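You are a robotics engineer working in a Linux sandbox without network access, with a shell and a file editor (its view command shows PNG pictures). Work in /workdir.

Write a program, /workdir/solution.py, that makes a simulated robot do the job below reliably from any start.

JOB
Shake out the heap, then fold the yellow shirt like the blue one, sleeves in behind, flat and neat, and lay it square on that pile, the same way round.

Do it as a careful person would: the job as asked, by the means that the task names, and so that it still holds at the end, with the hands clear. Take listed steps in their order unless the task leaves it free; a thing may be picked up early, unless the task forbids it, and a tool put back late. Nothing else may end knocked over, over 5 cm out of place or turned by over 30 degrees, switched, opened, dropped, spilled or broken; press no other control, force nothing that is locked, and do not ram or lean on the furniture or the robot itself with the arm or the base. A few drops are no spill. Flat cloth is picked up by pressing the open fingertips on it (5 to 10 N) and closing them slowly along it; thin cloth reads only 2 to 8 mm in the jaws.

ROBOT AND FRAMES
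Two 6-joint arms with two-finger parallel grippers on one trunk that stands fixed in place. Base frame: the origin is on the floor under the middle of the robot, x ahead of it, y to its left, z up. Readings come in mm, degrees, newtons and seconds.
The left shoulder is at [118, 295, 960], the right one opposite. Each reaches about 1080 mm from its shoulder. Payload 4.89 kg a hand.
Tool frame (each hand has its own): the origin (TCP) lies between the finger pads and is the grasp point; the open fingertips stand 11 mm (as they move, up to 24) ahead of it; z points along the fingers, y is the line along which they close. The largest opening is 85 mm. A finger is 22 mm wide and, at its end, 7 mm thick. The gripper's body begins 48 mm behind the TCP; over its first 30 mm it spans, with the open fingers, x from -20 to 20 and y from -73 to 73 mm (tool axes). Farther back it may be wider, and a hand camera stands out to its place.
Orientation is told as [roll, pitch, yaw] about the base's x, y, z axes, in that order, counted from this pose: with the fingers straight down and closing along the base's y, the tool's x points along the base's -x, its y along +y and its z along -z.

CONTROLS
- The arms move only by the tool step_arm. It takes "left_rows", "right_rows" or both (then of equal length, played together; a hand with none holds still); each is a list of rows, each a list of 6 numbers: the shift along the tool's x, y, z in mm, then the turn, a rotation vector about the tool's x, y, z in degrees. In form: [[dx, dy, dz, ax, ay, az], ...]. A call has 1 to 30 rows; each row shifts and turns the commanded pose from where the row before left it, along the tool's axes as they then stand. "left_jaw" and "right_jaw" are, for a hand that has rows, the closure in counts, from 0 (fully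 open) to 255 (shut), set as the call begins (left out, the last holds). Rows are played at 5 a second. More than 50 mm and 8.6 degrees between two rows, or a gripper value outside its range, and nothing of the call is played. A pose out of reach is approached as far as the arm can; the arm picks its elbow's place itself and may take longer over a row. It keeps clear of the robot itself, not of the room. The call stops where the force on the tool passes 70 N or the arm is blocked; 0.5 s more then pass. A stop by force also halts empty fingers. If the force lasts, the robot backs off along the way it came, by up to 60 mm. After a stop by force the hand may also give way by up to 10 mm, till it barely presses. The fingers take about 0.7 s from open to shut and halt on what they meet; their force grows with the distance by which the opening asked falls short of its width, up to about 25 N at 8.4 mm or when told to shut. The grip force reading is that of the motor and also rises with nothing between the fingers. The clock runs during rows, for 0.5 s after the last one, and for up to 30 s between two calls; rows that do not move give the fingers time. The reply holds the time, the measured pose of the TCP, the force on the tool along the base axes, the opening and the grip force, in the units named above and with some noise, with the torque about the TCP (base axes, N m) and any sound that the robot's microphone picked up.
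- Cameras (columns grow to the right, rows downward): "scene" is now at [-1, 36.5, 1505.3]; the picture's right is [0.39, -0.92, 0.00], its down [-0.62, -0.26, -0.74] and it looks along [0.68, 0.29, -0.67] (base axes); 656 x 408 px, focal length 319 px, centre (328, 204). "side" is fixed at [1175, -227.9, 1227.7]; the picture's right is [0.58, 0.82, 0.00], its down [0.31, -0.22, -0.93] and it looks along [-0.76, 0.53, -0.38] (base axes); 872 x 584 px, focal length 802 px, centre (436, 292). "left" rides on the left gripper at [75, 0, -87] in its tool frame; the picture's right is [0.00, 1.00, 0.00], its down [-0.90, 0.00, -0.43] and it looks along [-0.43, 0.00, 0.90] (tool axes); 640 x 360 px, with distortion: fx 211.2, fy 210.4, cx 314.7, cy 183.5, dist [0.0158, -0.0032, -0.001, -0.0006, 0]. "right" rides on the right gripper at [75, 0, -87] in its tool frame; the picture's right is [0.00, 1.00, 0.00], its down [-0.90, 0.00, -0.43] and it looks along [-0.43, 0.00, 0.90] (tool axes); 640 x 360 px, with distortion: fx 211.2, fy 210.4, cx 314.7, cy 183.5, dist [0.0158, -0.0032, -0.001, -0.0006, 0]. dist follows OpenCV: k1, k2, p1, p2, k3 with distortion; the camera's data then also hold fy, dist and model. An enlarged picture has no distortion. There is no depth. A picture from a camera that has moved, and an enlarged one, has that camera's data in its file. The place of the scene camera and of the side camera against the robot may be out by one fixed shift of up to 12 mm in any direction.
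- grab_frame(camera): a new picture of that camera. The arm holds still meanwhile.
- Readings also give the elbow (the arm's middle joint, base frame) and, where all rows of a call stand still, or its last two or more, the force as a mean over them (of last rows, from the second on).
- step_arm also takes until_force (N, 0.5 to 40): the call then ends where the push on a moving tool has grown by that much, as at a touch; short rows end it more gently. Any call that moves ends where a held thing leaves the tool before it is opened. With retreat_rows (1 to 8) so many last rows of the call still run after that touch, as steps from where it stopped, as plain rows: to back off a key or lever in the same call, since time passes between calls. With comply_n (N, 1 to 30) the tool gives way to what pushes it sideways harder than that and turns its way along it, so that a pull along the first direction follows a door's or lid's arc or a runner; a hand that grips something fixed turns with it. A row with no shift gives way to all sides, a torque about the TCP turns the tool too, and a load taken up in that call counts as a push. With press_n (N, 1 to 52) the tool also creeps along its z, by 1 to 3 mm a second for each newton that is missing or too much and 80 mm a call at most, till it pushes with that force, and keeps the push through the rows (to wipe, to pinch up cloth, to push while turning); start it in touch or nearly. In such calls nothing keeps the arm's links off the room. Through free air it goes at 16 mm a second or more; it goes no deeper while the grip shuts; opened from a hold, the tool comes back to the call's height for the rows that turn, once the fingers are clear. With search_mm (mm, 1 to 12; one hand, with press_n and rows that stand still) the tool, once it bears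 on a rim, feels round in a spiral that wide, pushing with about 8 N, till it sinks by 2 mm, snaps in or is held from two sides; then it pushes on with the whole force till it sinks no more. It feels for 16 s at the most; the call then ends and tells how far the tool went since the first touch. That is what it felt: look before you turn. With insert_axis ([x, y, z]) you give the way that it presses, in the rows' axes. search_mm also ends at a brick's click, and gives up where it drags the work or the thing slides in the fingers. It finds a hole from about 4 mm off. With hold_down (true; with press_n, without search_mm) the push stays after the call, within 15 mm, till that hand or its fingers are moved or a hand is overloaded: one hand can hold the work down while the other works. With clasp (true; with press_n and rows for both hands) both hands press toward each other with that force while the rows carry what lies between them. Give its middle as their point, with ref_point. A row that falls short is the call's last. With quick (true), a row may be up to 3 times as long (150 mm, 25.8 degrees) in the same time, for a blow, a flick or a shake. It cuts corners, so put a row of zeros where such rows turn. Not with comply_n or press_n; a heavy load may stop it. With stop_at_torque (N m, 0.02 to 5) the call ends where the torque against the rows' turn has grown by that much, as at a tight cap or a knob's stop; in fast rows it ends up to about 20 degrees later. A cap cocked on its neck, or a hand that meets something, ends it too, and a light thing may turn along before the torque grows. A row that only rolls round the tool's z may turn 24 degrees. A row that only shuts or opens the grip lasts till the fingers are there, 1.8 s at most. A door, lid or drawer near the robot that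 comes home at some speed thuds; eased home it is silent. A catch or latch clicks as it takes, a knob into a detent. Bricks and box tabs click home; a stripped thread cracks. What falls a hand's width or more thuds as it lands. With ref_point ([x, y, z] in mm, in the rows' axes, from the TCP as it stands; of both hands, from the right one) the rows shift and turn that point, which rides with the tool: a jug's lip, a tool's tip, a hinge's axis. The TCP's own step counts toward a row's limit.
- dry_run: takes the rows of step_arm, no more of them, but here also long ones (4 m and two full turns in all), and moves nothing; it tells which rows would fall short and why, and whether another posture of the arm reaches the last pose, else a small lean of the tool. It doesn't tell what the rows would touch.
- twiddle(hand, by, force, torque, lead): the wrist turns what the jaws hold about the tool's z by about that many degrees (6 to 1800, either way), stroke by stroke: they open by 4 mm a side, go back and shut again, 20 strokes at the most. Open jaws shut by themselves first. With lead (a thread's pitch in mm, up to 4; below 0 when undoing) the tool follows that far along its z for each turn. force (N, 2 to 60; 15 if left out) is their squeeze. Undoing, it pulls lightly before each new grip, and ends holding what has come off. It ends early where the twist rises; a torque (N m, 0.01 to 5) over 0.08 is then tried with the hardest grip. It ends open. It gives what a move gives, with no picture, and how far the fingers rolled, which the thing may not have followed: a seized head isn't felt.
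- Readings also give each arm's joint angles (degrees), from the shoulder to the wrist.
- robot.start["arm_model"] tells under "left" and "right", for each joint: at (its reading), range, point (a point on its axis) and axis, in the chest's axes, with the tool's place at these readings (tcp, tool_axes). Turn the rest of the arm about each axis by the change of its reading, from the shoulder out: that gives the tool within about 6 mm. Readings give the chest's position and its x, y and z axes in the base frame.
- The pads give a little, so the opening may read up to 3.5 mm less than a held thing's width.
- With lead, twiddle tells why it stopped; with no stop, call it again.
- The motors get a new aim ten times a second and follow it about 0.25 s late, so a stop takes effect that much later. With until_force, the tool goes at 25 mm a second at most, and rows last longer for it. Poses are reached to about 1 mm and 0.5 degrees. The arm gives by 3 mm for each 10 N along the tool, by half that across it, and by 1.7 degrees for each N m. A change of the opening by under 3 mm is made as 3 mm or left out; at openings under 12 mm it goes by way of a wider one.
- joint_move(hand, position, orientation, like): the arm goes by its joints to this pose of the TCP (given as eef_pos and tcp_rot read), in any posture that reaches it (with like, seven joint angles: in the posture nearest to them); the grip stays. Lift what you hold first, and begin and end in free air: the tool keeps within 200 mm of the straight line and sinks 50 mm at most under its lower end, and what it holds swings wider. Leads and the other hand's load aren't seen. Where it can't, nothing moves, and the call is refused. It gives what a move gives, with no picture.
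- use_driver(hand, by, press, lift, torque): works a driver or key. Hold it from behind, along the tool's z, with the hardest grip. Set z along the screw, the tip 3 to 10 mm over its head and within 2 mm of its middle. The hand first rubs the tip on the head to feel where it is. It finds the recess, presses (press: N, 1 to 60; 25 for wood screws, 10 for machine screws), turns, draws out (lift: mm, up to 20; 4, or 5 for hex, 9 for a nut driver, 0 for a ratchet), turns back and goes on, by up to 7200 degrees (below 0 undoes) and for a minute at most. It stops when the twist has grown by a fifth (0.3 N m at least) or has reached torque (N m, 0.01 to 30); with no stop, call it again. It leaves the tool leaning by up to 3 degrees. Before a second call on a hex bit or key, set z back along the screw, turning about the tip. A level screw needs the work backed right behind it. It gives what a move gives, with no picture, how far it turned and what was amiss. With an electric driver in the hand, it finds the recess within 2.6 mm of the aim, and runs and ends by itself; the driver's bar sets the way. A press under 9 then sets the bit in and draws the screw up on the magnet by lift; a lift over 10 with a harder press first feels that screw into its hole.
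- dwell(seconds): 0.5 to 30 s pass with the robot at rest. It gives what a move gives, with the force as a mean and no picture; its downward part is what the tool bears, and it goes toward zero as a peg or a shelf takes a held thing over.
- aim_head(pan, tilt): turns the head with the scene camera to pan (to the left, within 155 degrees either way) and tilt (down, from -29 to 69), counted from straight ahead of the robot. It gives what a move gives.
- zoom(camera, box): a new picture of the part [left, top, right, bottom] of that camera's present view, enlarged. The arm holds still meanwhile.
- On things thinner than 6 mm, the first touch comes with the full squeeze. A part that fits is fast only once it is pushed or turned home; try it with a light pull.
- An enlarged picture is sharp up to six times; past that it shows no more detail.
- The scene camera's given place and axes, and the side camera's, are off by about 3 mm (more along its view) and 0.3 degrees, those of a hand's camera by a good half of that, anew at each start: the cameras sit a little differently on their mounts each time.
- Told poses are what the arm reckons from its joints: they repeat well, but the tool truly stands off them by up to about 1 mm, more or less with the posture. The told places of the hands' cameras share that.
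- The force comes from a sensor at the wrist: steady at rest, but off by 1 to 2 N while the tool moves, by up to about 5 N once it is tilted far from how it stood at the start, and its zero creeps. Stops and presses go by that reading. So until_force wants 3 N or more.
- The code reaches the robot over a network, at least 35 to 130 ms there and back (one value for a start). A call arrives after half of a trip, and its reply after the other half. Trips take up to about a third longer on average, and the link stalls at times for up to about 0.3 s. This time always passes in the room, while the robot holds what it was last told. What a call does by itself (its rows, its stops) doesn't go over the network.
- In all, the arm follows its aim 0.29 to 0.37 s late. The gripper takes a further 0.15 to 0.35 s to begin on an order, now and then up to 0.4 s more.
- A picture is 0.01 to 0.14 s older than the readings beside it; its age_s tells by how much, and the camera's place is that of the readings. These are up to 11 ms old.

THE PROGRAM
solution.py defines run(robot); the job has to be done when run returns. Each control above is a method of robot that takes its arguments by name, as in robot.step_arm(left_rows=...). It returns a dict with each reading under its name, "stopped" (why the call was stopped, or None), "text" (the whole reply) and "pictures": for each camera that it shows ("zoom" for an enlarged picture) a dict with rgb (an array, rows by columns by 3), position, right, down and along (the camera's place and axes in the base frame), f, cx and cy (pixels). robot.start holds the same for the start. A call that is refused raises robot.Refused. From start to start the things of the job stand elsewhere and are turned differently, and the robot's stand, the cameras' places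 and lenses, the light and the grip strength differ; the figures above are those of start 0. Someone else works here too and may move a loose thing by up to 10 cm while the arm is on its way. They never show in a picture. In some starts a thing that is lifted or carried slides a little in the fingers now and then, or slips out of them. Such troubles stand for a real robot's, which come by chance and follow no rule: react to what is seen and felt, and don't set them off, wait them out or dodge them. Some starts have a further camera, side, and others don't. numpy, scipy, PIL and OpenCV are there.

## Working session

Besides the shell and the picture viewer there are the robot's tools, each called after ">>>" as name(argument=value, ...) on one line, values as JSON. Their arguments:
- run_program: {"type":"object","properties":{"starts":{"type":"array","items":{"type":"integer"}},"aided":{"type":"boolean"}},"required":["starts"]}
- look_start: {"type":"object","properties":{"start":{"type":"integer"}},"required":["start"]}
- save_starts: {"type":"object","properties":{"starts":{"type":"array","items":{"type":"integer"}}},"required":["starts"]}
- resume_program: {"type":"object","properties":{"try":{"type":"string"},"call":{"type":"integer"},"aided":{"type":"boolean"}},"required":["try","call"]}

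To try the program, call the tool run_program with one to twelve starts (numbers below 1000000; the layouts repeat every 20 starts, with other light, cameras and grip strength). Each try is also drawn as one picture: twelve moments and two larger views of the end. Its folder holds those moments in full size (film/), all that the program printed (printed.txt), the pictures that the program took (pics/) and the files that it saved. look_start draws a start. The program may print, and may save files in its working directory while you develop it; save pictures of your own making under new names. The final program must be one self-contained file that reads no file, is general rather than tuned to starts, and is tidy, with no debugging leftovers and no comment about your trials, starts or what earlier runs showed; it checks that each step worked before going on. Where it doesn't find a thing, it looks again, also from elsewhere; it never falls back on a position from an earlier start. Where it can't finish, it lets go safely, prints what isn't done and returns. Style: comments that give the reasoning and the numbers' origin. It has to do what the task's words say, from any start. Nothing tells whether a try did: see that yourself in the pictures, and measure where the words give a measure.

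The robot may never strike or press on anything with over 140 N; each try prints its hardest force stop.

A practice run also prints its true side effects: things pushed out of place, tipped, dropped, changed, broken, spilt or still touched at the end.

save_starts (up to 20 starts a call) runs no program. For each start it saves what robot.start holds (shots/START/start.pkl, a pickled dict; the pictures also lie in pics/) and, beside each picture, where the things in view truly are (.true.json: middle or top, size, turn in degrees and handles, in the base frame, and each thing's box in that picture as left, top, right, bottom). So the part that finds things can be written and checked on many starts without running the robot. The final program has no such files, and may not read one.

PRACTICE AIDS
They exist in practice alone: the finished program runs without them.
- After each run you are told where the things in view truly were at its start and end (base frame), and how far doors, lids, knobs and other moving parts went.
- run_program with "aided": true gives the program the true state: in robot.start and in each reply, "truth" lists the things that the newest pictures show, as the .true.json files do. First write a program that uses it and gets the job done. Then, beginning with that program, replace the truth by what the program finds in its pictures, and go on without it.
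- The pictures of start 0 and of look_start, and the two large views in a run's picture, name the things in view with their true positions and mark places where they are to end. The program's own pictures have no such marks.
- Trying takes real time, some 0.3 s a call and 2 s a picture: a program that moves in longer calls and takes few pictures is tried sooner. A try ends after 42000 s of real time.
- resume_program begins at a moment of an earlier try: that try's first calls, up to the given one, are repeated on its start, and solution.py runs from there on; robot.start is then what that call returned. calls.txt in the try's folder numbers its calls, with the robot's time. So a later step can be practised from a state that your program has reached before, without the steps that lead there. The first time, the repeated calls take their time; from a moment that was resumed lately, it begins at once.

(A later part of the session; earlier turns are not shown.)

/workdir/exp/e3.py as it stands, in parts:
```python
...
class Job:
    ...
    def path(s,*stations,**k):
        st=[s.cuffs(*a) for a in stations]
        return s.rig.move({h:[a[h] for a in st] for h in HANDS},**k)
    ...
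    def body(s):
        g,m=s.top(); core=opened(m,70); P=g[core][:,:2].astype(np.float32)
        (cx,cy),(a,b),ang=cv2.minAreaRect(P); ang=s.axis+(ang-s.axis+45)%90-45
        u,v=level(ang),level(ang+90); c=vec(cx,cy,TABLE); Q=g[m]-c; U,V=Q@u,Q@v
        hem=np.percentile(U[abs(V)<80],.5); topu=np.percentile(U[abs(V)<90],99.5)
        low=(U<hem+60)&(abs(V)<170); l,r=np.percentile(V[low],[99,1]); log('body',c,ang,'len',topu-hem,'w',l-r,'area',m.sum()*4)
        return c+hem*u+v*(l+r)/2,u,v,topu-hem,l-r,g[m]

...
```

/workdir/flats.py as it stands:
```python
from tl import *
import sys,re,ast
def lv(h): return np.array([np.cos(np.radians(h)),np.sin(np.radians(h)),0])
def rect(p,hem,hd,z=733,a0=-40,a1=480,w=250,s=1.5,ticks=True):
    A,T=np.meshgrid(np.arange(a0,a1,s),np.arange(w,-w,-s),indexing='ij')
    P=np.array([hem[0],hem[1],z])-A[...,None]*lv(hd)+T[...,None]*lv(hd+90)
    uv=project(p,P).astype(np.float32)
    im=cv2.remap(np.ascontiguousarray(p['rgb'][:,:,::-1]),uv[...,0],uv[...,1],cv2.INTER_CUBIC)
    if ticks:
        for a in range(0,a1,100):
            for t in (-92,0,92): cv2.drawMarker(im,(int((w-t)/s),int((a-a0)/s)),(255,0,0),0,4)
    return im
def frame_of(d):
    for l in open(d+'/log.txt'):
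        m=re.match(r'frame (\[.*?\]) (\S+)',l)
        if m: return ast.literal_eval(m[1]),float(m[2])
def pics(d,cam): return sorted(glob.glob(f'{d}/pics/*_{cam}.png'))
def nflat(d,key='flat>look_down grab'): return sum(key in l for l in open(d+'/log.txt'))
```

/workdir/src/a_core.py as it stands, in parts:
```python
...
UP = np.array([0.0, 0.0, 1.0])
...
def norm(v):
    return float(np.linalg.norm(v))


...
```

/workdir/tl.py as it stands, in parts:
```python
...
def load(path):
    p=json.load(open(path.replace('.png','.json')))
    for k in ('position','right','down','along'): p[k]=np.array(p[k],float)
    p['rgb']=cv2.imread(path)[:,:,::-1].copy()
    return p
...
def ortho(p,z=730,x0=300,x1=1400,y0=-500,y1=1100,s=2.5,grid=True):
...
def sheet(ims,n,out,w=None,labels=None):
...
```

View /workdir/v/a.png

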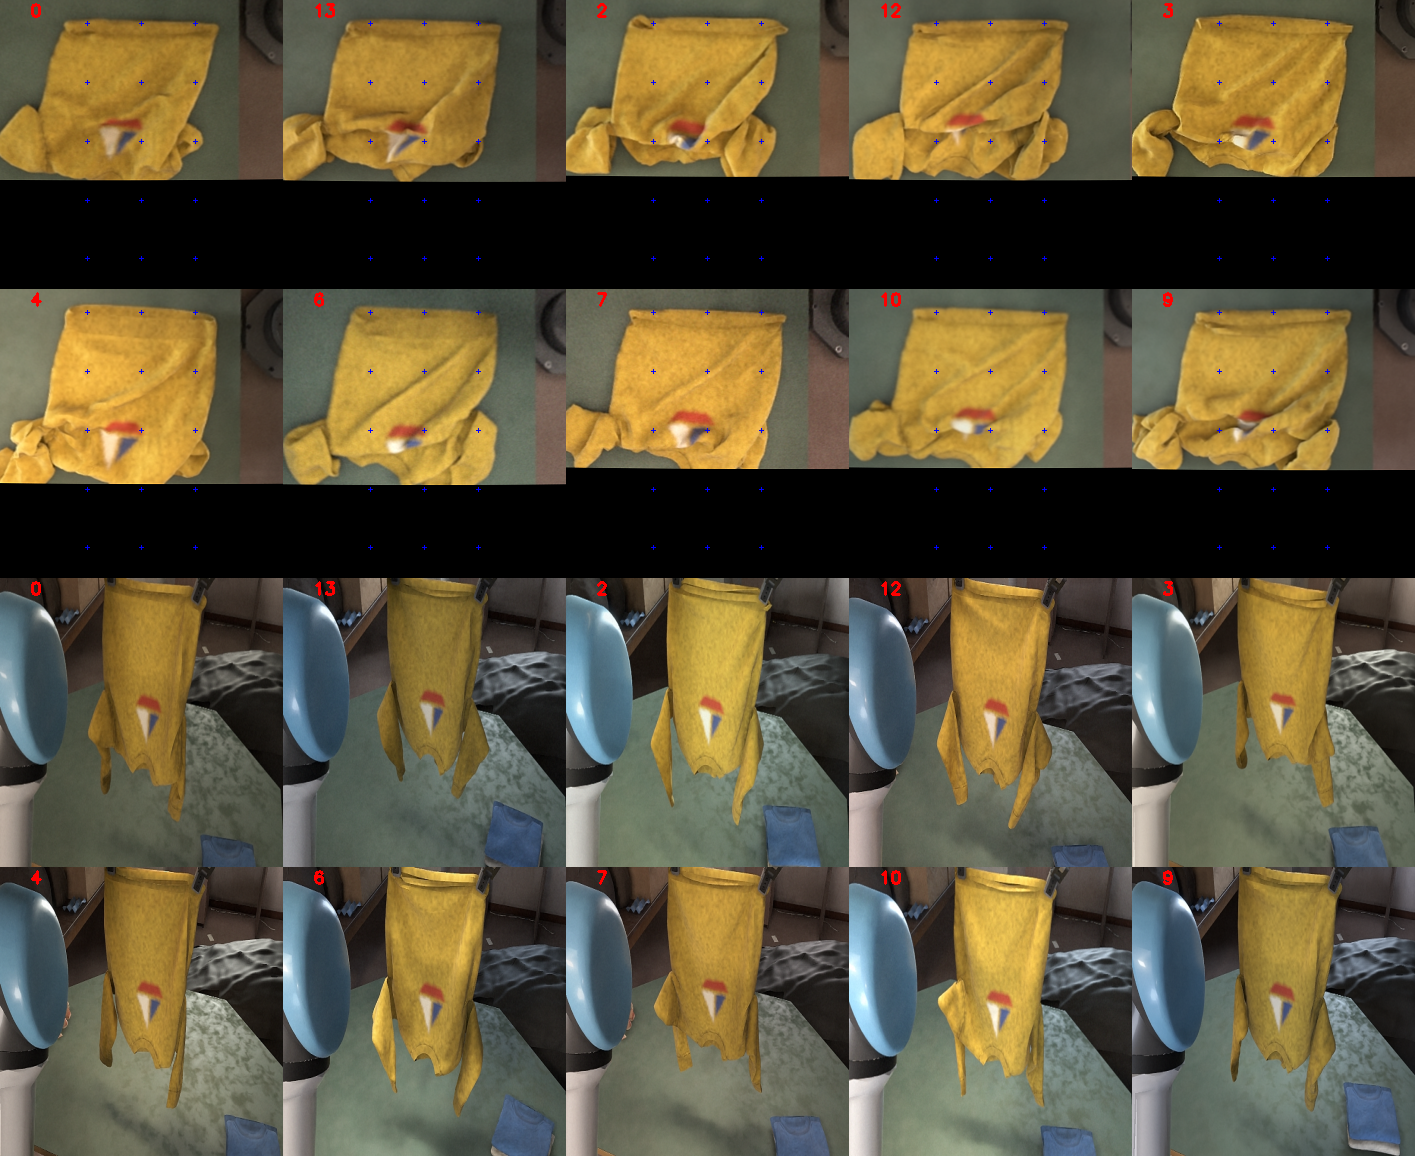

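```bash
cd /workdir
cat mock.py; grep -n "blue\|white" runs/010_start12/calls.txt | head -3; ls runs/010_start12 runs/010_start12/film; grep truth runs/010_start6/log.txt | sed -n '12,16p' | cut -c1-420
```

```text
"""Kinematic stand-in with flat synthetic pictures: finds code errors and reach problems."""
import pickle, json, sys, time, traceback, inspect, io, numpy as np, cv2
from scipy.spatial.transform import Rotation as Rot
DOWN=np.diag([-1.,1,-1]); H=('left','right')
EDGE={0:515,1:465,2:465,3:515,4:515,5:415,6:465,7:515,8:415,9:515,10:465,11:365,12:415,13:465,14:465,15:465,16:465,17:415,18:465,19:465}
lv=lambda h:np.array([np.cos(np.radians(h)),np.sin(np.radians(h)),0])
HALF=[(0,130),(230,157),(440,200),(445,150),(350,125),(385,57),(370,0)]
def sym(half): return half+[(a,-t) for a,t in half[::-1]]
class Mock:
    class Refused(Exception): pass
    def __init__(s,i,front=True):
        s.i=i; s.front=front; s.start=pickle.load(open(f'/workdir/shots/{i}/start.pkl','rb')); s.T={}
        for c in('scene','side','right','left'):
            try: s.T.update({t['name']:t for t in json.load(open(f'/workdir/shots/{i}/pics/000_{c}.true.json'))['things']})
            except FileNotFoundError: pass
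        s.T.setdefault('folded blue shirt',dict(name='folded blue shirt',centre=[809,-83,768],yaw=-97))
        s.r=dict(s.start); s.p={h:(np.array(s.r[h+'_eef_pos']),Rot.from_euler('xyz',s.r[h+'_tcp_rot'],degrees=True).as_matrix()@DOWN) for h in H}
        s.head=(18,38); s.hangs=0; s.shape=None; s.wrapped=2; s.cpu=0
    def step_arm(s,**k):
        s.r=dict(s.r,stopped=None,pictures={}); q=3 if k.get('quick') else 1
        assert not(k.get('quick') and 'press_n' in k)
        assert len({len(k[h+'_rows']) for h in H if h+'_rows' in k})==1
        for h in H:
            rows=k.get(h+'_rows')
            if rows is None: assert h+'_jaw' not in k; continue
            n=len(rows); assert 1<=n<=30; p,R=s.p[h]
            for j,r in enumerate(rows):
                assert np.linalg.norm(r[:3])<=50*q and np.linalg.norm(r[3:])<=8.6*q,r
                p=p+R@r[:3]; R=R@Rot.from_rotvec(r[3:],degrees=True).as_matrix()
                top=781 if np.linalg.norm((p-s.T['folded blue shirt']['centre'])[:2])<95 else 730
                if 'until_force' in k and (p+24*R[:,2])[2]-11*abs(R[2,0])<top+2: s.r['stopped']='touch'; n=j; break
            s.p[h]=(p,R); s.r[h+'_eef_pos']=p.round(1).tolist(); s.r[h+'_tcp_rot']=Rot.from_matrix(R@DOWN).as_euler('xyz',degrees=True).round(1).tolist()
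            if h+'_jaw' in k: assert 0<=k[h+'_jaw']<=255; s.r[h+'_gripper_width']=max(4,85*(1-k[h+'_jaw']/255))
        s.r['clock']=round(s.r['clock']+n*.2+.65+(3 if 'press_n' in k else 0),1)
        return s.r
    def cam(s,c):
        if c=='scene':
            a=lv(s.head[0])*np.cos(np.radians(s.head[1]))-[0,0,np.sin(np.radians(s.head[1]))]; r=lv(s.head[0]-90)
            return dict(position=np.array([0,30,1505.]),right=r,down=np.cross(a,r),along=a,f=s.start['pictures']['scene']['f'],cx=328,cy=204),(408,656)
        p,R=s.p[c]; return dict(position=p+R@[75,0,-87],right=R[:,1],down=R@[-.902,0,-.431],along=R@[-.431,0,.902],f=211.2,cx=314.7,cy=183.5),(360,640)
    def render(s,c,size,name):
        t0=time.process_time(); im=np.zeros((*size,3),np.uint8); im[:]=(85,65,55)
        def poly(P,col):
            Q=(np.array(P,float)-c['position'])@np.array([c['right'],c['down'],c['along']]).T; out=[]
            for a,b in zip(Q,np.roll(Q,-1,0)):
                if a[2]>20: out.append(a)
                if (a[2]>20)!=(b[2]>20): out.append(a+(b-a)*(20-a[2])/(b[2]-a[2]))
            if out: o=np.array(out); cv2.fillPoly(im,[np.int32(16*(o[:,:2]/o[:,2:]*c['f']+[c['cx'],c['cy']]))],col,cv2.LINE_8,4)
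        E=EDGE[s.i]; poly([(E,-300,730),(E+810,-300,730),(E+810,940,730),(E,940,730)],(80,85,68))
        b=s.T['folded blue shirt']; m=np.array([*b['centre'][:2],781]); poly([m+129*lv(b['yaw']+45+90*k) for k in range(4)],(60,85,130))
        poly([m+60*lv(b['yaw']+90)+14*lv(60*k) for k in range(6)],(45,65,100))
        fr={}; f=sys._getframe()
        while f: fr.setdefault(f.f_code.co_name,f); f=f.f_back
        job=next((v for f in fr.values() for v in f.f_locals.values() if type(v).__name__.startswith('Job')),None)
        Y=(200,150,40); tip={h:s.p[h][0]+24*s.p[h][1][:,2] for h in H}; mid=(tip['left']+tip['right'])/2; cuffs=[[0,0,0]]*4
        if 'take_lowest' in fr:
            L=(350,690)[min(fr['take_cuffs'].f_locals['_'],1)]; v=lv(np.degrees(np.arctan2(*(np.array([700,80])-c['position'][:2])[::-1]))+90)
            poly([np.array([700,80,1590-z])+t*v for z,t in((0,22),(L,22),(L,-22),(0,-22))],Y)
        elif 'shake_out' in fr:
            s.wrapped-=1; poly([mid+[0,t,-z] for z,t in sym([(60,200),(120,160),(280 if s.wrapped<0 else 200,128)])],Y)
        elif job is not None and job.hem and 'lift_heap' not in fr:
            if 'look_down' not in fr and mid[2]>1200:
                poly([mid+[0,t,-a] for a,t in sym(HALF)],Y)
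                if s.front: poly([mid+[0,t,-a] for a,t in((230,35),(230,-35),(310,0))],(200,200,190)); s.front=False
            else:
                hem,hd=job.hem; W=lambda a,t:np.array([*hem[:2],732])-a*lv(hd)+t*lv(hd+90)
                if s.shape: s.shape(poly,W,job,fr)
                else: poly([W(a,t) for a,t in sym(HALF)],Y)
                cuffs=[W(440,175).tolist(),W(440,-175).tolist()]
        else: poly([np.array([*s.T['yellow shirt']['centre'][:2],765])+90*lv(30*k) for k in range(12)],Y)
        s.cpu+=time.process_time()-t0
        return dict(pictures={name:dict(c,rgb=im)},truth=[dict(name='yellow shirt',own_corners=cuffs),b])
    def grab_frame(s,camera): return s.render(*s.cam(camera),camera)
    def zoom(s,camera,box):
        c,size=s.cam(camera); assert 0<=box[0]<box[2]<=size[1] and 0<=box[1]<box[3]<=size[0],box
        k=min(size[1]/(box[2]-box[0]),size[0]/(box[3]-box[1])); c.update(f=c['f']*k,cx=size[1]/2+(c['cx']-(box[0]+box[2])/2)*k,cy=size[0]/2+(c['cy']-(box[1]+box[3])/2)*k)
        return s.render(c,size,'zoom')
    def aim_head(s,pan,tilt): s.head=(pan,tilt); return s.r
    def dwell(s,seconds): return s.r
if __name__=='__main__':
    import solution as S
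    np.set_printoptions(precision=0,suppress=True,linewidth=200); why=[]
    _c,_p=S.Rig.clear,S.Rig.plan
    def clear(r,tr):
        ok=_c(r,tr)
        if not ok:
            n=len(next(iter(tr.values()))); T={h:tr.get(h,np.tile(r.aim[h],(n,1))) for h in H}; A={h:S.Postures(h,T[h]) for h in H}
            g=S.Postures.gaps(A['left'].balls,A['right'].balls).diagonal(); k=g.argmin()
            if g[k]<=-4: S.log('WHY gap',g[k],T['left'][k],T['right'][k])
            for h in tr:
                if not A[h].reachable.all(): k=np.argmin(A[h].reachable); S.log('WHY reach',h,k,n,T[h][k],A[h].stretch[k])
                hr=r.headroom(A[h].balls)
                if hr.min()<=0: S.log('WHY room',h,T[h][hr.argmin()],hr.min())
        return ok
    def plan(r,ways,touching=(),empty=False,**kw):
        o=_p(r,ways,touching,empty,**kw)
        if o is None:
            for k,w in enumerate(zip(*ways.values())):
                if not np.isfinite(r.settle(dict(zip(ways,w)),k in touching)[1]): S.log('WHY stop',k,w,[r.settle({h:x},k in touching)[1] for h,x in zip(ways,w)])
        return o
    S.Rig.clear,S.Rig.plan=clear,plan
    for i in (map(int,sys.argv[1:]) if sys.argv[1:] else range(20)):
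        S._LOG[0]=open(f'/tmp/mock{i}.txt','w'); m=Mock(i); t=time.process_time(); out=sys.stdout; sys.stdout=io.StringIO(); S.run(m); txt=sys.stdout.getvalue(); sys.stdout=out
        print(i,txt.strip().split('\n')[-1],'| clock',m.r['clock'],'cpu',round(time.process_time()-t-m.cpu,1),*[l[:230] for l in open(f'/tmp/mock{i}.txt').read().split('\n') if l.startswith(('WHY','place'))][-3:])
runs/010_start12:
calls.txt
film
film.png
log.txt
pics
printed.txt
solution.py

runs/010_start12/film:
00_0s.png
01_8s.png
02_16s.png
03_29s.png
04_49s.png
05_68s.png
06_81s.png
07_97s.png
08_115s.png
09_137s.png
10_152s.png
11_172s.png
    truth {'centre': [680.0, 101.0, 1240.0], 'corners': [[758.0, 104.0, 1225.0], [659.0, 164.0, 1074.0], [607.0, 78.0, 1110.0], [722.0, 63.0, 1372.0]], 'top_z': 1611.0, 'own_corners': [[683.0, 64.0, 1573.0], [662.0, 54.0, 875.0], [695.0, 82.0, 1079.0], [722.0, 63.0, 1372.0]], 'lies_open': 0.09, 'neck': [756.0, 106.0, 1217.0]}
    truth {'centre': [696.0, 195.0, 1161.0], 'corners': [[708.0, 560.0, 1207.0], [685.0, 555.0, 1217.0], [658.0, -192.0, 1257.0], [661.0, -192.0, 1255.0]], 'top_z': 1277.0, 'own_corners': [[663.0, -190.0, 1251.0], [700.0, 551.0, 1209.0], [717.0, 345.0, 1085.0], [709.0, 21.0, 1090.0]], 'lies_open': 0.23, 'neck': [718.0, 182.0, 1041.0]}
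    truth {'centre': [682.0, 183.0, 1138.0], 'corners': [[662.0, -192.0, 1254.0], [707.0, 558.0, 1207.0], [684.0, 556.0, 1219.0], [658.0, -192.0, 1256.0]], 'top_z': 1276.0, 'own_corners': [[663.0, -190.0, 1251.0], [700.0, 549.0, 1208.0], [681.0, 346.0, 1085.0], [663.0, 21.0, 1087.0]], 'lies_open': 0.18, 'neck': [676.0, 183.0, 1038.0]}
    truth {'centre': [775.0, 306.0, 738.0], 'corners': [[936.0, 621.0, 735.0], [882.0, 621.0, 734.0], [629.0, 175.0, 732.0], [800.0, -16.0, 789.0]], 'top_z': 797.0, 'own_corners': [[797.0, -9.0, 795.0], [892.0, 621.0, 736.0], [736.0, 470.0, 731.0], [729.0, 148.0, 733.0]], 'lies_open': 0.63, 'neck': [684.0, 309.0, 736.0]}
    truth {'centre': [680.0, 230.0, 1061.0], 'corners': [[730.0, 91.0, 993.0], [679.0, 411.0, 1008.0], [614.0, 386.0, 996.0], [643.0, 74.0, 968.0]], 'top_z': 1292.0, 'own_corners': [[681.0, 146.0, 857.0], [672.0, 345.0, 865.0], [704.0, 362.0, 987.0], [714.0, 139.0, 983.0]], 'lies_open': 0.18, 'neck': [680.0, 223.0, 942.0]}
```

```bash
cd /workdir && python3 -c "
from flats import *
ims=[]
d='runs/010_start12'; n=nflat(d); p=load(pics(d,'left')[-n-2])
a=rect(p,(634,323),0.9,z=734,a0=-340,a1=20,w=380,s=.7,ticks=False)
for x in range(0,340,50):
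  for t in range(-350,351,50): cv2.drawMarker(a,(int((380-t)/.7),int((340-x)/.7)),(255,0,0),0,5)
f=[cv2.imread(x) for x in sorted(glob.glob(d+'/film/*.png'))[5:9]]
f=np.hstack([cv2.resize(x,(362,int(x.shape[0]*362/x.shape[1])),interpolation=cv2.INTER_AREA) for x in f[1:]])
cv2.imwrite('v/a.png',np.vstack([a,f[:,:a.shape[1]]]))
"; grep -E "^#(4[0-9]|5[0-9]|6[0-2]) " runs/010_start12/log.txt | grep step | sed -e "s/'//g" -e 's/{.*}//' -e 's/real=[0-9]*//' -e 's/lay_face_down>//' | cut -c1-190
```

```text
#40 shake_out>snap step 22  t=73.8  | l [676, 566, 1247] [0, -45, -35] F[0.9, -0.4, 2.2] w2.3 | r [680, -170, 1247] [0, -45, 50] F[-0.6, 1.2, -0.3] w2.3 
#42 lay_by_cuffs>carry step 15  t=78.5  | l [900, 592, 835] [0, 0, -35] F[0.0, 0.4, 0.1] w2.3 | r [896, 64, 834] [0, -18, 50] F[-0.3, 0.0, 0.2] w2.3 
#43 lay_by_cuffs>grip step 3  t=80.8  | l [900, 592, 835] [0, 0, -35] F[0.0, 0.7, 0.1] w84.8 | r [896, 64, 834] [0, -18, 50] F[-0.2, -0.2, -0.1] w85.1 
#44 take_hem>look_down>go step 5  t=82.8  | l [739, 330, 1064] [0, 9, 0] F[-0.5, -0.1, 0.1] w84.8 | r [470, -229, 1104] [0, 0, 30] F[0.2, 0.1, -0.2] w85.1 
#46 take_hem>pinch>go step 6  t=84.9  | l [644, 430, 769] [0, 0, 91] F[0.5, 0.3, 0.3] w44.8 | r [647, 217, 768] [0, 0, 91] F[0.1, -0.4, 0.3] w44.5 
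#47 take_hem>pinch step 2  t=86.0  | l [645, 430, 754] [0, 0, 91] F[-0.5, 0.2, 3.4] w44.8 | r [648, 217, 754] [0, 0, 91] F[-0.8, -0.8, 4.1] w44.8 
#48 take_hem>pinch step 2  t=88.1  | l [645, 430, 756] [0, 0, 91] F[1.3, 1.0, 6.9] w3.2 | r [649, 217, 756] [0, 0, 91] F[0.6, -0.4, 7.3] w3.6 
#49 carry step 13  t=91.5  | l [701, 328, 1293] [0, 0, 90] F[0.0, 0.5, -0.6] w3.2 | r [698, 103, 1289] [-16, -23, 97] F[-0.3, 0.5, 0.2] w3.6 
#51 carry step 14  t=95.1  | l [767, 150, 766] [0, 0, 0] F[0.0, 0.5, 0.1] w3.2 | r [548, 152, 769] [0, -6, 0] F[0.0, 0.0, 0.2] w3.6 
#52 let_go>grip step 2  t=96.7  | l [767, 151, 767] [0, 0, 0] F[0.4, 0.5, -0.3] w30.4 | r [548, 152, 768] [0, -6, 0] F[-0.5, 0.2, 0.2] w29.5 
#53 take_hem>look_down>go step 6  t=98.6  | l [660, 151, 1060] [0, 9, -90] F[0.3, -0.3, -1.2] w85.1 | r [468, -229, 1104] [0, 0, 30] F[-0.3, 0.4, -0.3] w29.5 
#55 take_hem>pinch>go step 8  t=101.0  | l [542, 154, 769] [0, -6, 1] F[0.9, 0.5, 0.0] w43.9 | r [765, 158, 769] [0, 6, -179] F[0.2, -0.1, -0.9] w44.8 
#56 take_hem>pinch step 2  t=102.2  | l [542, 153, 754] [0, -6, 1] F[0.5, 0.3, 3.1] w43.9 | r [765, 158, 754] [0, 6, -179] F[-1.0, -0.4, 3.3] w44.8 
#57 take_hem>pinch step 2  t=104.5  | l [543, 154, 756] [0, -6, 1] F[1.2, 0.9, 7.4] w4.0 | r [765, 158, 757] [0, 6, -179] F[0.4, 0.9, 6.8] w4.3 
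#58 carry step 16  t=108.4  | l [700, 332, 1294] [0, 0, -90] F[0.0, -0.6, -0.9] w3.6 | r [695, 102, 1289] [-16, -23, 96] F[-0.1, 1.1, -1.0] w4.3 
#60 carry step 17  t=112.9  | l [962, 276, 768] [15, 0, -110] F[0.1, 0.0, 0.6] w3.6 | r [888, 57, 767] [0, -18, 70] F[-0.3, 0.4, 0.5] w4.3 
#61 let_go>grip step 2  t=114.7  | l [962, 276, 768] [15, 0, -110] F[0.4, 0.2, 0.5] w30.4 | r [888, 58, 767] [0, -18, 70] F[0.0, -0.1, 0.2] w30.4 
#62 flat>look_down>go step 6  t=117.6  | l [732, 242, 1172] [0, 9, -20] F[0.3, 0.4, -0.7] w85.1 | r [470, -231, 1104] [0, 0, 30] F[-0.6, -0.2, 0.1] w30.4 
```

View /workdir/v/a.png

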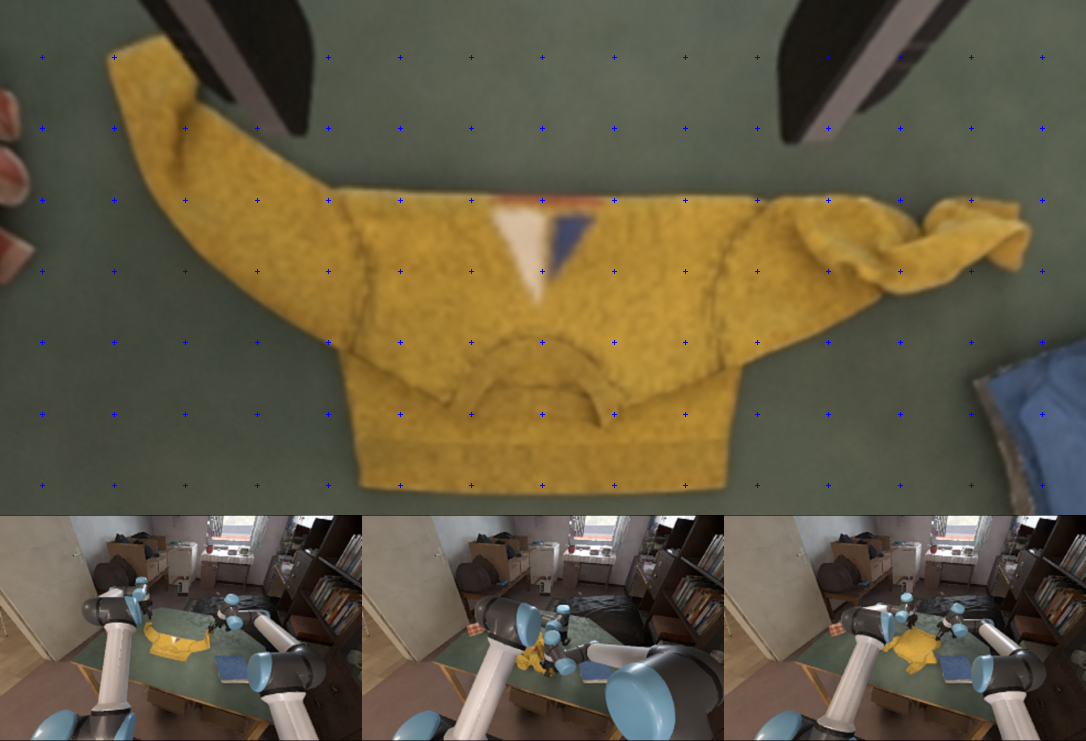

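```bash
cd /workdir && python3 -c "
from flats import *
d='runs/010_start12'
F=sorted(glob.glob(d+'/pics/*.png')); F=[f for f in F if 45<int(os.path.basename(f)[:3])<75]
ims=[ortho(load(f),775,450,950,-280,300,2.2) for f in F]
fs=[cv2.resize(cv2.imread(x)[170:400,230:520],(264,228)) for x in sorted(glob.glob(d+'/film/*.png'))[6:9]]
sheet(ims+fs,4,'v/a.png',labels=[os.path.basename(f)[:8] for f in F]+['81','97','115'])
"
cat > jit.py <<'EOF'
"""Tiny compiler: Python subset -> x86-64 AVX2. Floats are 4-wide (scalars broadcast). Arg annotations: V (n,4 float) S (float) I (int) arrays, f, i."""
import ast, inspect, mmap, ctypes, struct, textwrap, numpy as np
IR=[0,1,2,6,8,9,10,11]
class K:
    def __init__(s,fn):
        t=ast.parse(textwrap.dedent(inspect.getsource(fn))).body[0]
        s.c=bytearray(); s.slot={}; s.ty={}; s.const={}; s.fix=[]; s.lab={}; s.n=0; s.loops=[]
        s.args=[(a.arg,a.annotation.value) for a in t.args.args]
        for a,k in s.args: s.ty[a]=k; s.off(a)
        s.block(t.body); s.c+=b'\xc5\xf8\x77\xc3'
        for p,l in s.fix: s.c[p:p+4]=struct.pack('<i',s.lab[l]-p-4)
        raw=np.zeros(4*len(s.slot)+16); o=(-raw.ctypes.data%64)//8; s.F=raw[o:o+4*len(s.slot)].reshape(-1,4); s.Fi=s.F.view(np.int64)
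        for k,v in s.const.items(): s.F[s.slot[k]]=v
        s.m=mmap.mmap(-1,len(s.c)+64,prot=7); s.m.write(bytes(s.c))
        s.fn=ctypes.CFUNCTYPE(None,ctypes.c_void_p)(ctypes.addressof(ctypes.c_char.from_buffer(s.m)))
    def __call__(s,*vals):
        assert len(vals)==len(s.args)
        for j,((a,k),v) in enumerate(zip(s.args,vals)):
            if k=='f': s.F[j]=v
            elif k=='i': s.Fi[j,0]=v
            else: s.Fi[j,0]=v.__array_interface__['data'][0]
        s.fn(s.F.__array_interface__['data'][0]); return int(s.Fi[s.slot['ret'],0]) if 'ret' in s.slot else None
    def off(s,n): return 32*s.slot.setdefault(n,len(s.slot))
    def rm(s,reg,m):   # m: int register | ('f',name) | ('p',gpr)
        if isinstance(m,int): return m>>3,bytes([0xc0|(reg&7)<<3|m&7])
        if m[0]=='f': return 0,bytes([0x87|(reg&7)<<3])+struct.pack('<i',s.off(m[1]))
        return m[1]>>3,bytes([(reg&7)<<3|m[1]&7])
    def g(s,op,reg,m,imm=b''): b,x=s.rm(reg,m); s.c+=bytes([0x48|(reg>>3)<<2|b])+bytes(op)+x+imm
    def v(s,op,reg,vv,m,mp=1,pp=1,L=1,W=0,imm=None):
        b,x=s.rm(reg,m); s.c+=bytes([0xc4,(~reg>>3&1)<<7|0x40|(~b&1)<<5|mp,W<<7|(~vv&15)<<3|L<<2|pp,op])+x+(bytes([imm]) if imm is not None else b'')
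    def label(s): s.n+=1; return s.n
    def mark(s,l): s.lab[l]=len(s.c)
    def jump(s,l,cc=None): s.c+=b'\xe9' if cc is None else bytes([15,0x80|cc]); s.fix.append((len(s.c),l)); s.c+=bytes(4)
    def isint(s,e):
        if isinstance(e,ast.Constant): return isinstance(e.value,int)
        if isinstance(e,ast.Name): return s.ty[e.id]=='i'
        if isinstance(e,ast.Subscript): return s.ty[e.value.id]=='I'
        if isinstance(e,ast.BinOp): return s.isint(e.left) and s.isint(e.right)
        if isinstance(e,ast.UnaryOp): return s.isint(e.operand)
        return isinstance(e,ast.Call) and e.func.id=='int'
    def addr(s,e,d,k): s.I(e.slice,d,k); s.g([0xc1],4,IR[d],bytes([5 if s.ty[e.value.id]=='V' else 3])); s.g([3],IR[d],('f',e.value.id)); return ('p',IR[d])
    def I(s,e,d=0,k=0):
        r=IR[d]; assert s.isint(e),ast.unparse(e)
        if isinstance(e,ast.Constant): s.g([0xc7],0,r,struct.pack('<i',e.value))
        elif isinstance(e,ast.Name): s.g([0x8b],r,('f',e.id))
        elif isinstance(e,ast.Subscript): s.g([0x8b],r,s.addr(e,d,k))
        elif isinstance(e,ast.UnaryOp): s.I(e.operand,d,k); s.g([0xf7],3,r)
        elif isinstance(e,ast.Call): s.E(e.args[0],k,d); s.v(0x2c,r,0,k,pp=3,L=0,W=1)
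        else: s.I(e.left,d,k); s.I(e.right,d+1,k); s.g({ast.Add:[3],ast.Sub:[0x2b],ast.Mult:[15,0xaf]}[type(e.op)],r,IR[d+1])
    def opnd(s,e,k,d):
        if isinstance(e,ast.Constant): n=('c',float(e.value)); s.const[n]=float(e.value); return ('f',n)
        if isinstance(e,ast.Name): assert s.ty[e.id]=='f',e.id; return ('f',e.id)
        s.E(e,k,d); return k
    def E(s,e,k=0,d=0):
        if isinstance(e,(ast.Constant,ast.Name)): s.v(0x10,k,0,s.opnd(e,k,d))
        elif isinstance(e,ast.Subscript):
            a=s.addr(e,d,k); assert s.ty[e.value.id]!='I'
            s.v(0x10,k,0,a) if s.ty[e.value.id]=='V' else s.v(0x19,k,0,a,mp=2)
        elif isinstance(e,ast.UnaryOp): s.E(ast.BinOp(ast.Constant(0.),ast.Sub(),e.operand),k,d)
        elif isinstance(e,ast.Attribute): s.E(e.value,k,d); s.v(1,k,0,k,mp=3,W=1,imm=0x55*'xyzw'.index(e.attr))
        elif isinstance(e,ast.BinOp): s.E(e.left,k,d); s.v({ast.Add:0x58,ast.Sub:0x5c,ast.Mult:0x59,ast.Div:0x5e}[type(e.op)],k,k,s.opnd(e.right,k+1,d))
        else:
            f,A=e.func.id,e.args
            if f=='float': s.I(A[0],d,k); s.v(0x2a,k,k,IR[d],pp=3,L=0,W=1); s.v(0x19,k,0,k,mp=2); return
            s.E(A[0],k,d)
            if f=='sqrt': s.v(0x51,k,0,k)
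            elif f in('min','max'): s.v(0x5d if f=='min' else 0x5f,k,k,s.opnd(A[1],k+1,d))
            elif f=='dot': s.v(0x59,k,k,s.opnd(A[1],k+1,d)); s.v(5,k+1,0,k,mp=3,imm=5); s.v(0x58,k,k,k+1); s.v(6,k+1,k,k,mp=3,imm=1); s.v(0x58,k,k,k+1)
            elif f=='cross':
                s.E(A[1],k+1,d); P=lambda a,b:s.v(1,a,0,b,mp=3,W=1,imm=0xc9)
                P(k+2,k); P(k+3,k+1); s.v(0x59,k,k,k+3); s.v(0x59,k+1,k+1,k+2); s.v(0x5c,k,k,k+1); P(k,k)
            else: raise NameError(f)
    def cond(s,e,no):
        if isinstance(e,ast.BoolOp):
            assert isinstance(e.op,ast.And)
            for x in e.values: s.cond(x,no)
            return
        a,b,o=e.left,e.comparators[0],type(e.ops[0]); assert len(e.ops)==1
        if s.isint(a) and s.isint(b): s.I(a); s.I(b,1); s.g([0x3b],0,1); s.jump(no,{ast.Lt:13,ast.Gt:14,ast.LtE:15,ast.GtE:12,ast.Eq:5,ast.NotEq:4}[o])
        else: s.E(a); s.v(0x2e,0,0,s.opnd(b,1,0),L=0); s.jump(no,{ast.Lt:3,ast.Gt:6,ast.LtE:7,ast.GtE:2}[o])
    def store(s,t,e):
        if isinstance(t,ast.Name):
            if s.ty.setdefault(t.id,'i' if s.isint(e) else 'f')=='i': s.I(e); s.g([0x89],0,('f',t.id))
            else: s.E(e); s.v(0x11,0,0,('f',t.id))
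        elif s.ty[t.value.id]=='I': s.I(e); s.g([0x89],0,s.addr(t,1,0))
        else: s.E(e); a=s.addr(t,0,1); s.v(0x11,0,0,a) if s.ty[t.value.id]=='V' else s.v(0x11,0,0,a,pp=3,L=0)
    def block(s,B):
        for x in B:
            if isinstance(x,ast.Assign): s.store(x.targets[0],x.value)
            elif isinstance(x,ast.AugAssign): s.store(x.target,ast.BinOp(x.target,x.op,x.value))
            elif isinstance(x,ast.If):
                no,end=s.label(),s.label(); s.cond(x.test,no); s.block(x.body)
                if x.orelse: s.jump(end)
                s.mark(no); s.block(x.orelse); s.mark(end)
            elif isinstance(x,ast.For):
                A=x.iter.args; top,nxt,end=s.label(),s.label(),s.label(); lim=ast.Name(f'_{top}')
                s.store(lim,A[-1]); s.store(x.target,A[0] if len(A)>1 else ast.Constant(0)); s.mark(top)
                s.cond(ast.Compare(x.target,[ast.Lt()],[lim]),end); s.loops.append(nxt); s.block(x.body); s.loops.pop(); s.mark(nxt)
                s.g([0xff],0,('f',x.target.id)); s.jump(top); s.mark(end)
            elif isinstance(x,ast.Continue): s.jump(s.loops[-1])
            elif not isinstance(x,ast.Expr): raise SyntaxError(ast.unparse(x))
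if __name__=='__main__':
    import time
    @K
    def t(X:'V',Y:'V',D:'S',J:'I',n:'i',h:'f'):
        ret=0
        for i in range(n):
            a=X[J[i]]; c=cross(a,X[i])*h; Y[i]=c; D[i]=sqrt(dot(a,a))-a.z+float(i)
            if a.x>0.5 and i!=3: ret+=int(a.y*10)
    n=1000; X=np.random.rand(n,4); X[:,3]=0; Y=X*0; D=np.zeros(n); J=np.random.permutation(n); t0=time.time()
    for _ in range(1000): r=t(X,Y,D,J,n,2.)
    print(time.time()-t0,np.allclose(Y[:,:3],2*np.cross(X[J,:3],X[:,:3])),np.allclose(D,np.linalg.norm(X[J],axis=1)-X[J,2]+np.arange(n)),r,sum(int(X[J[i],1]*10) for i in range(n) if X[J[i],0]>.5 and i!=3))
EOF
python3 jit.py
```

```text
0.012948989868164062 True True 2275 2275
```

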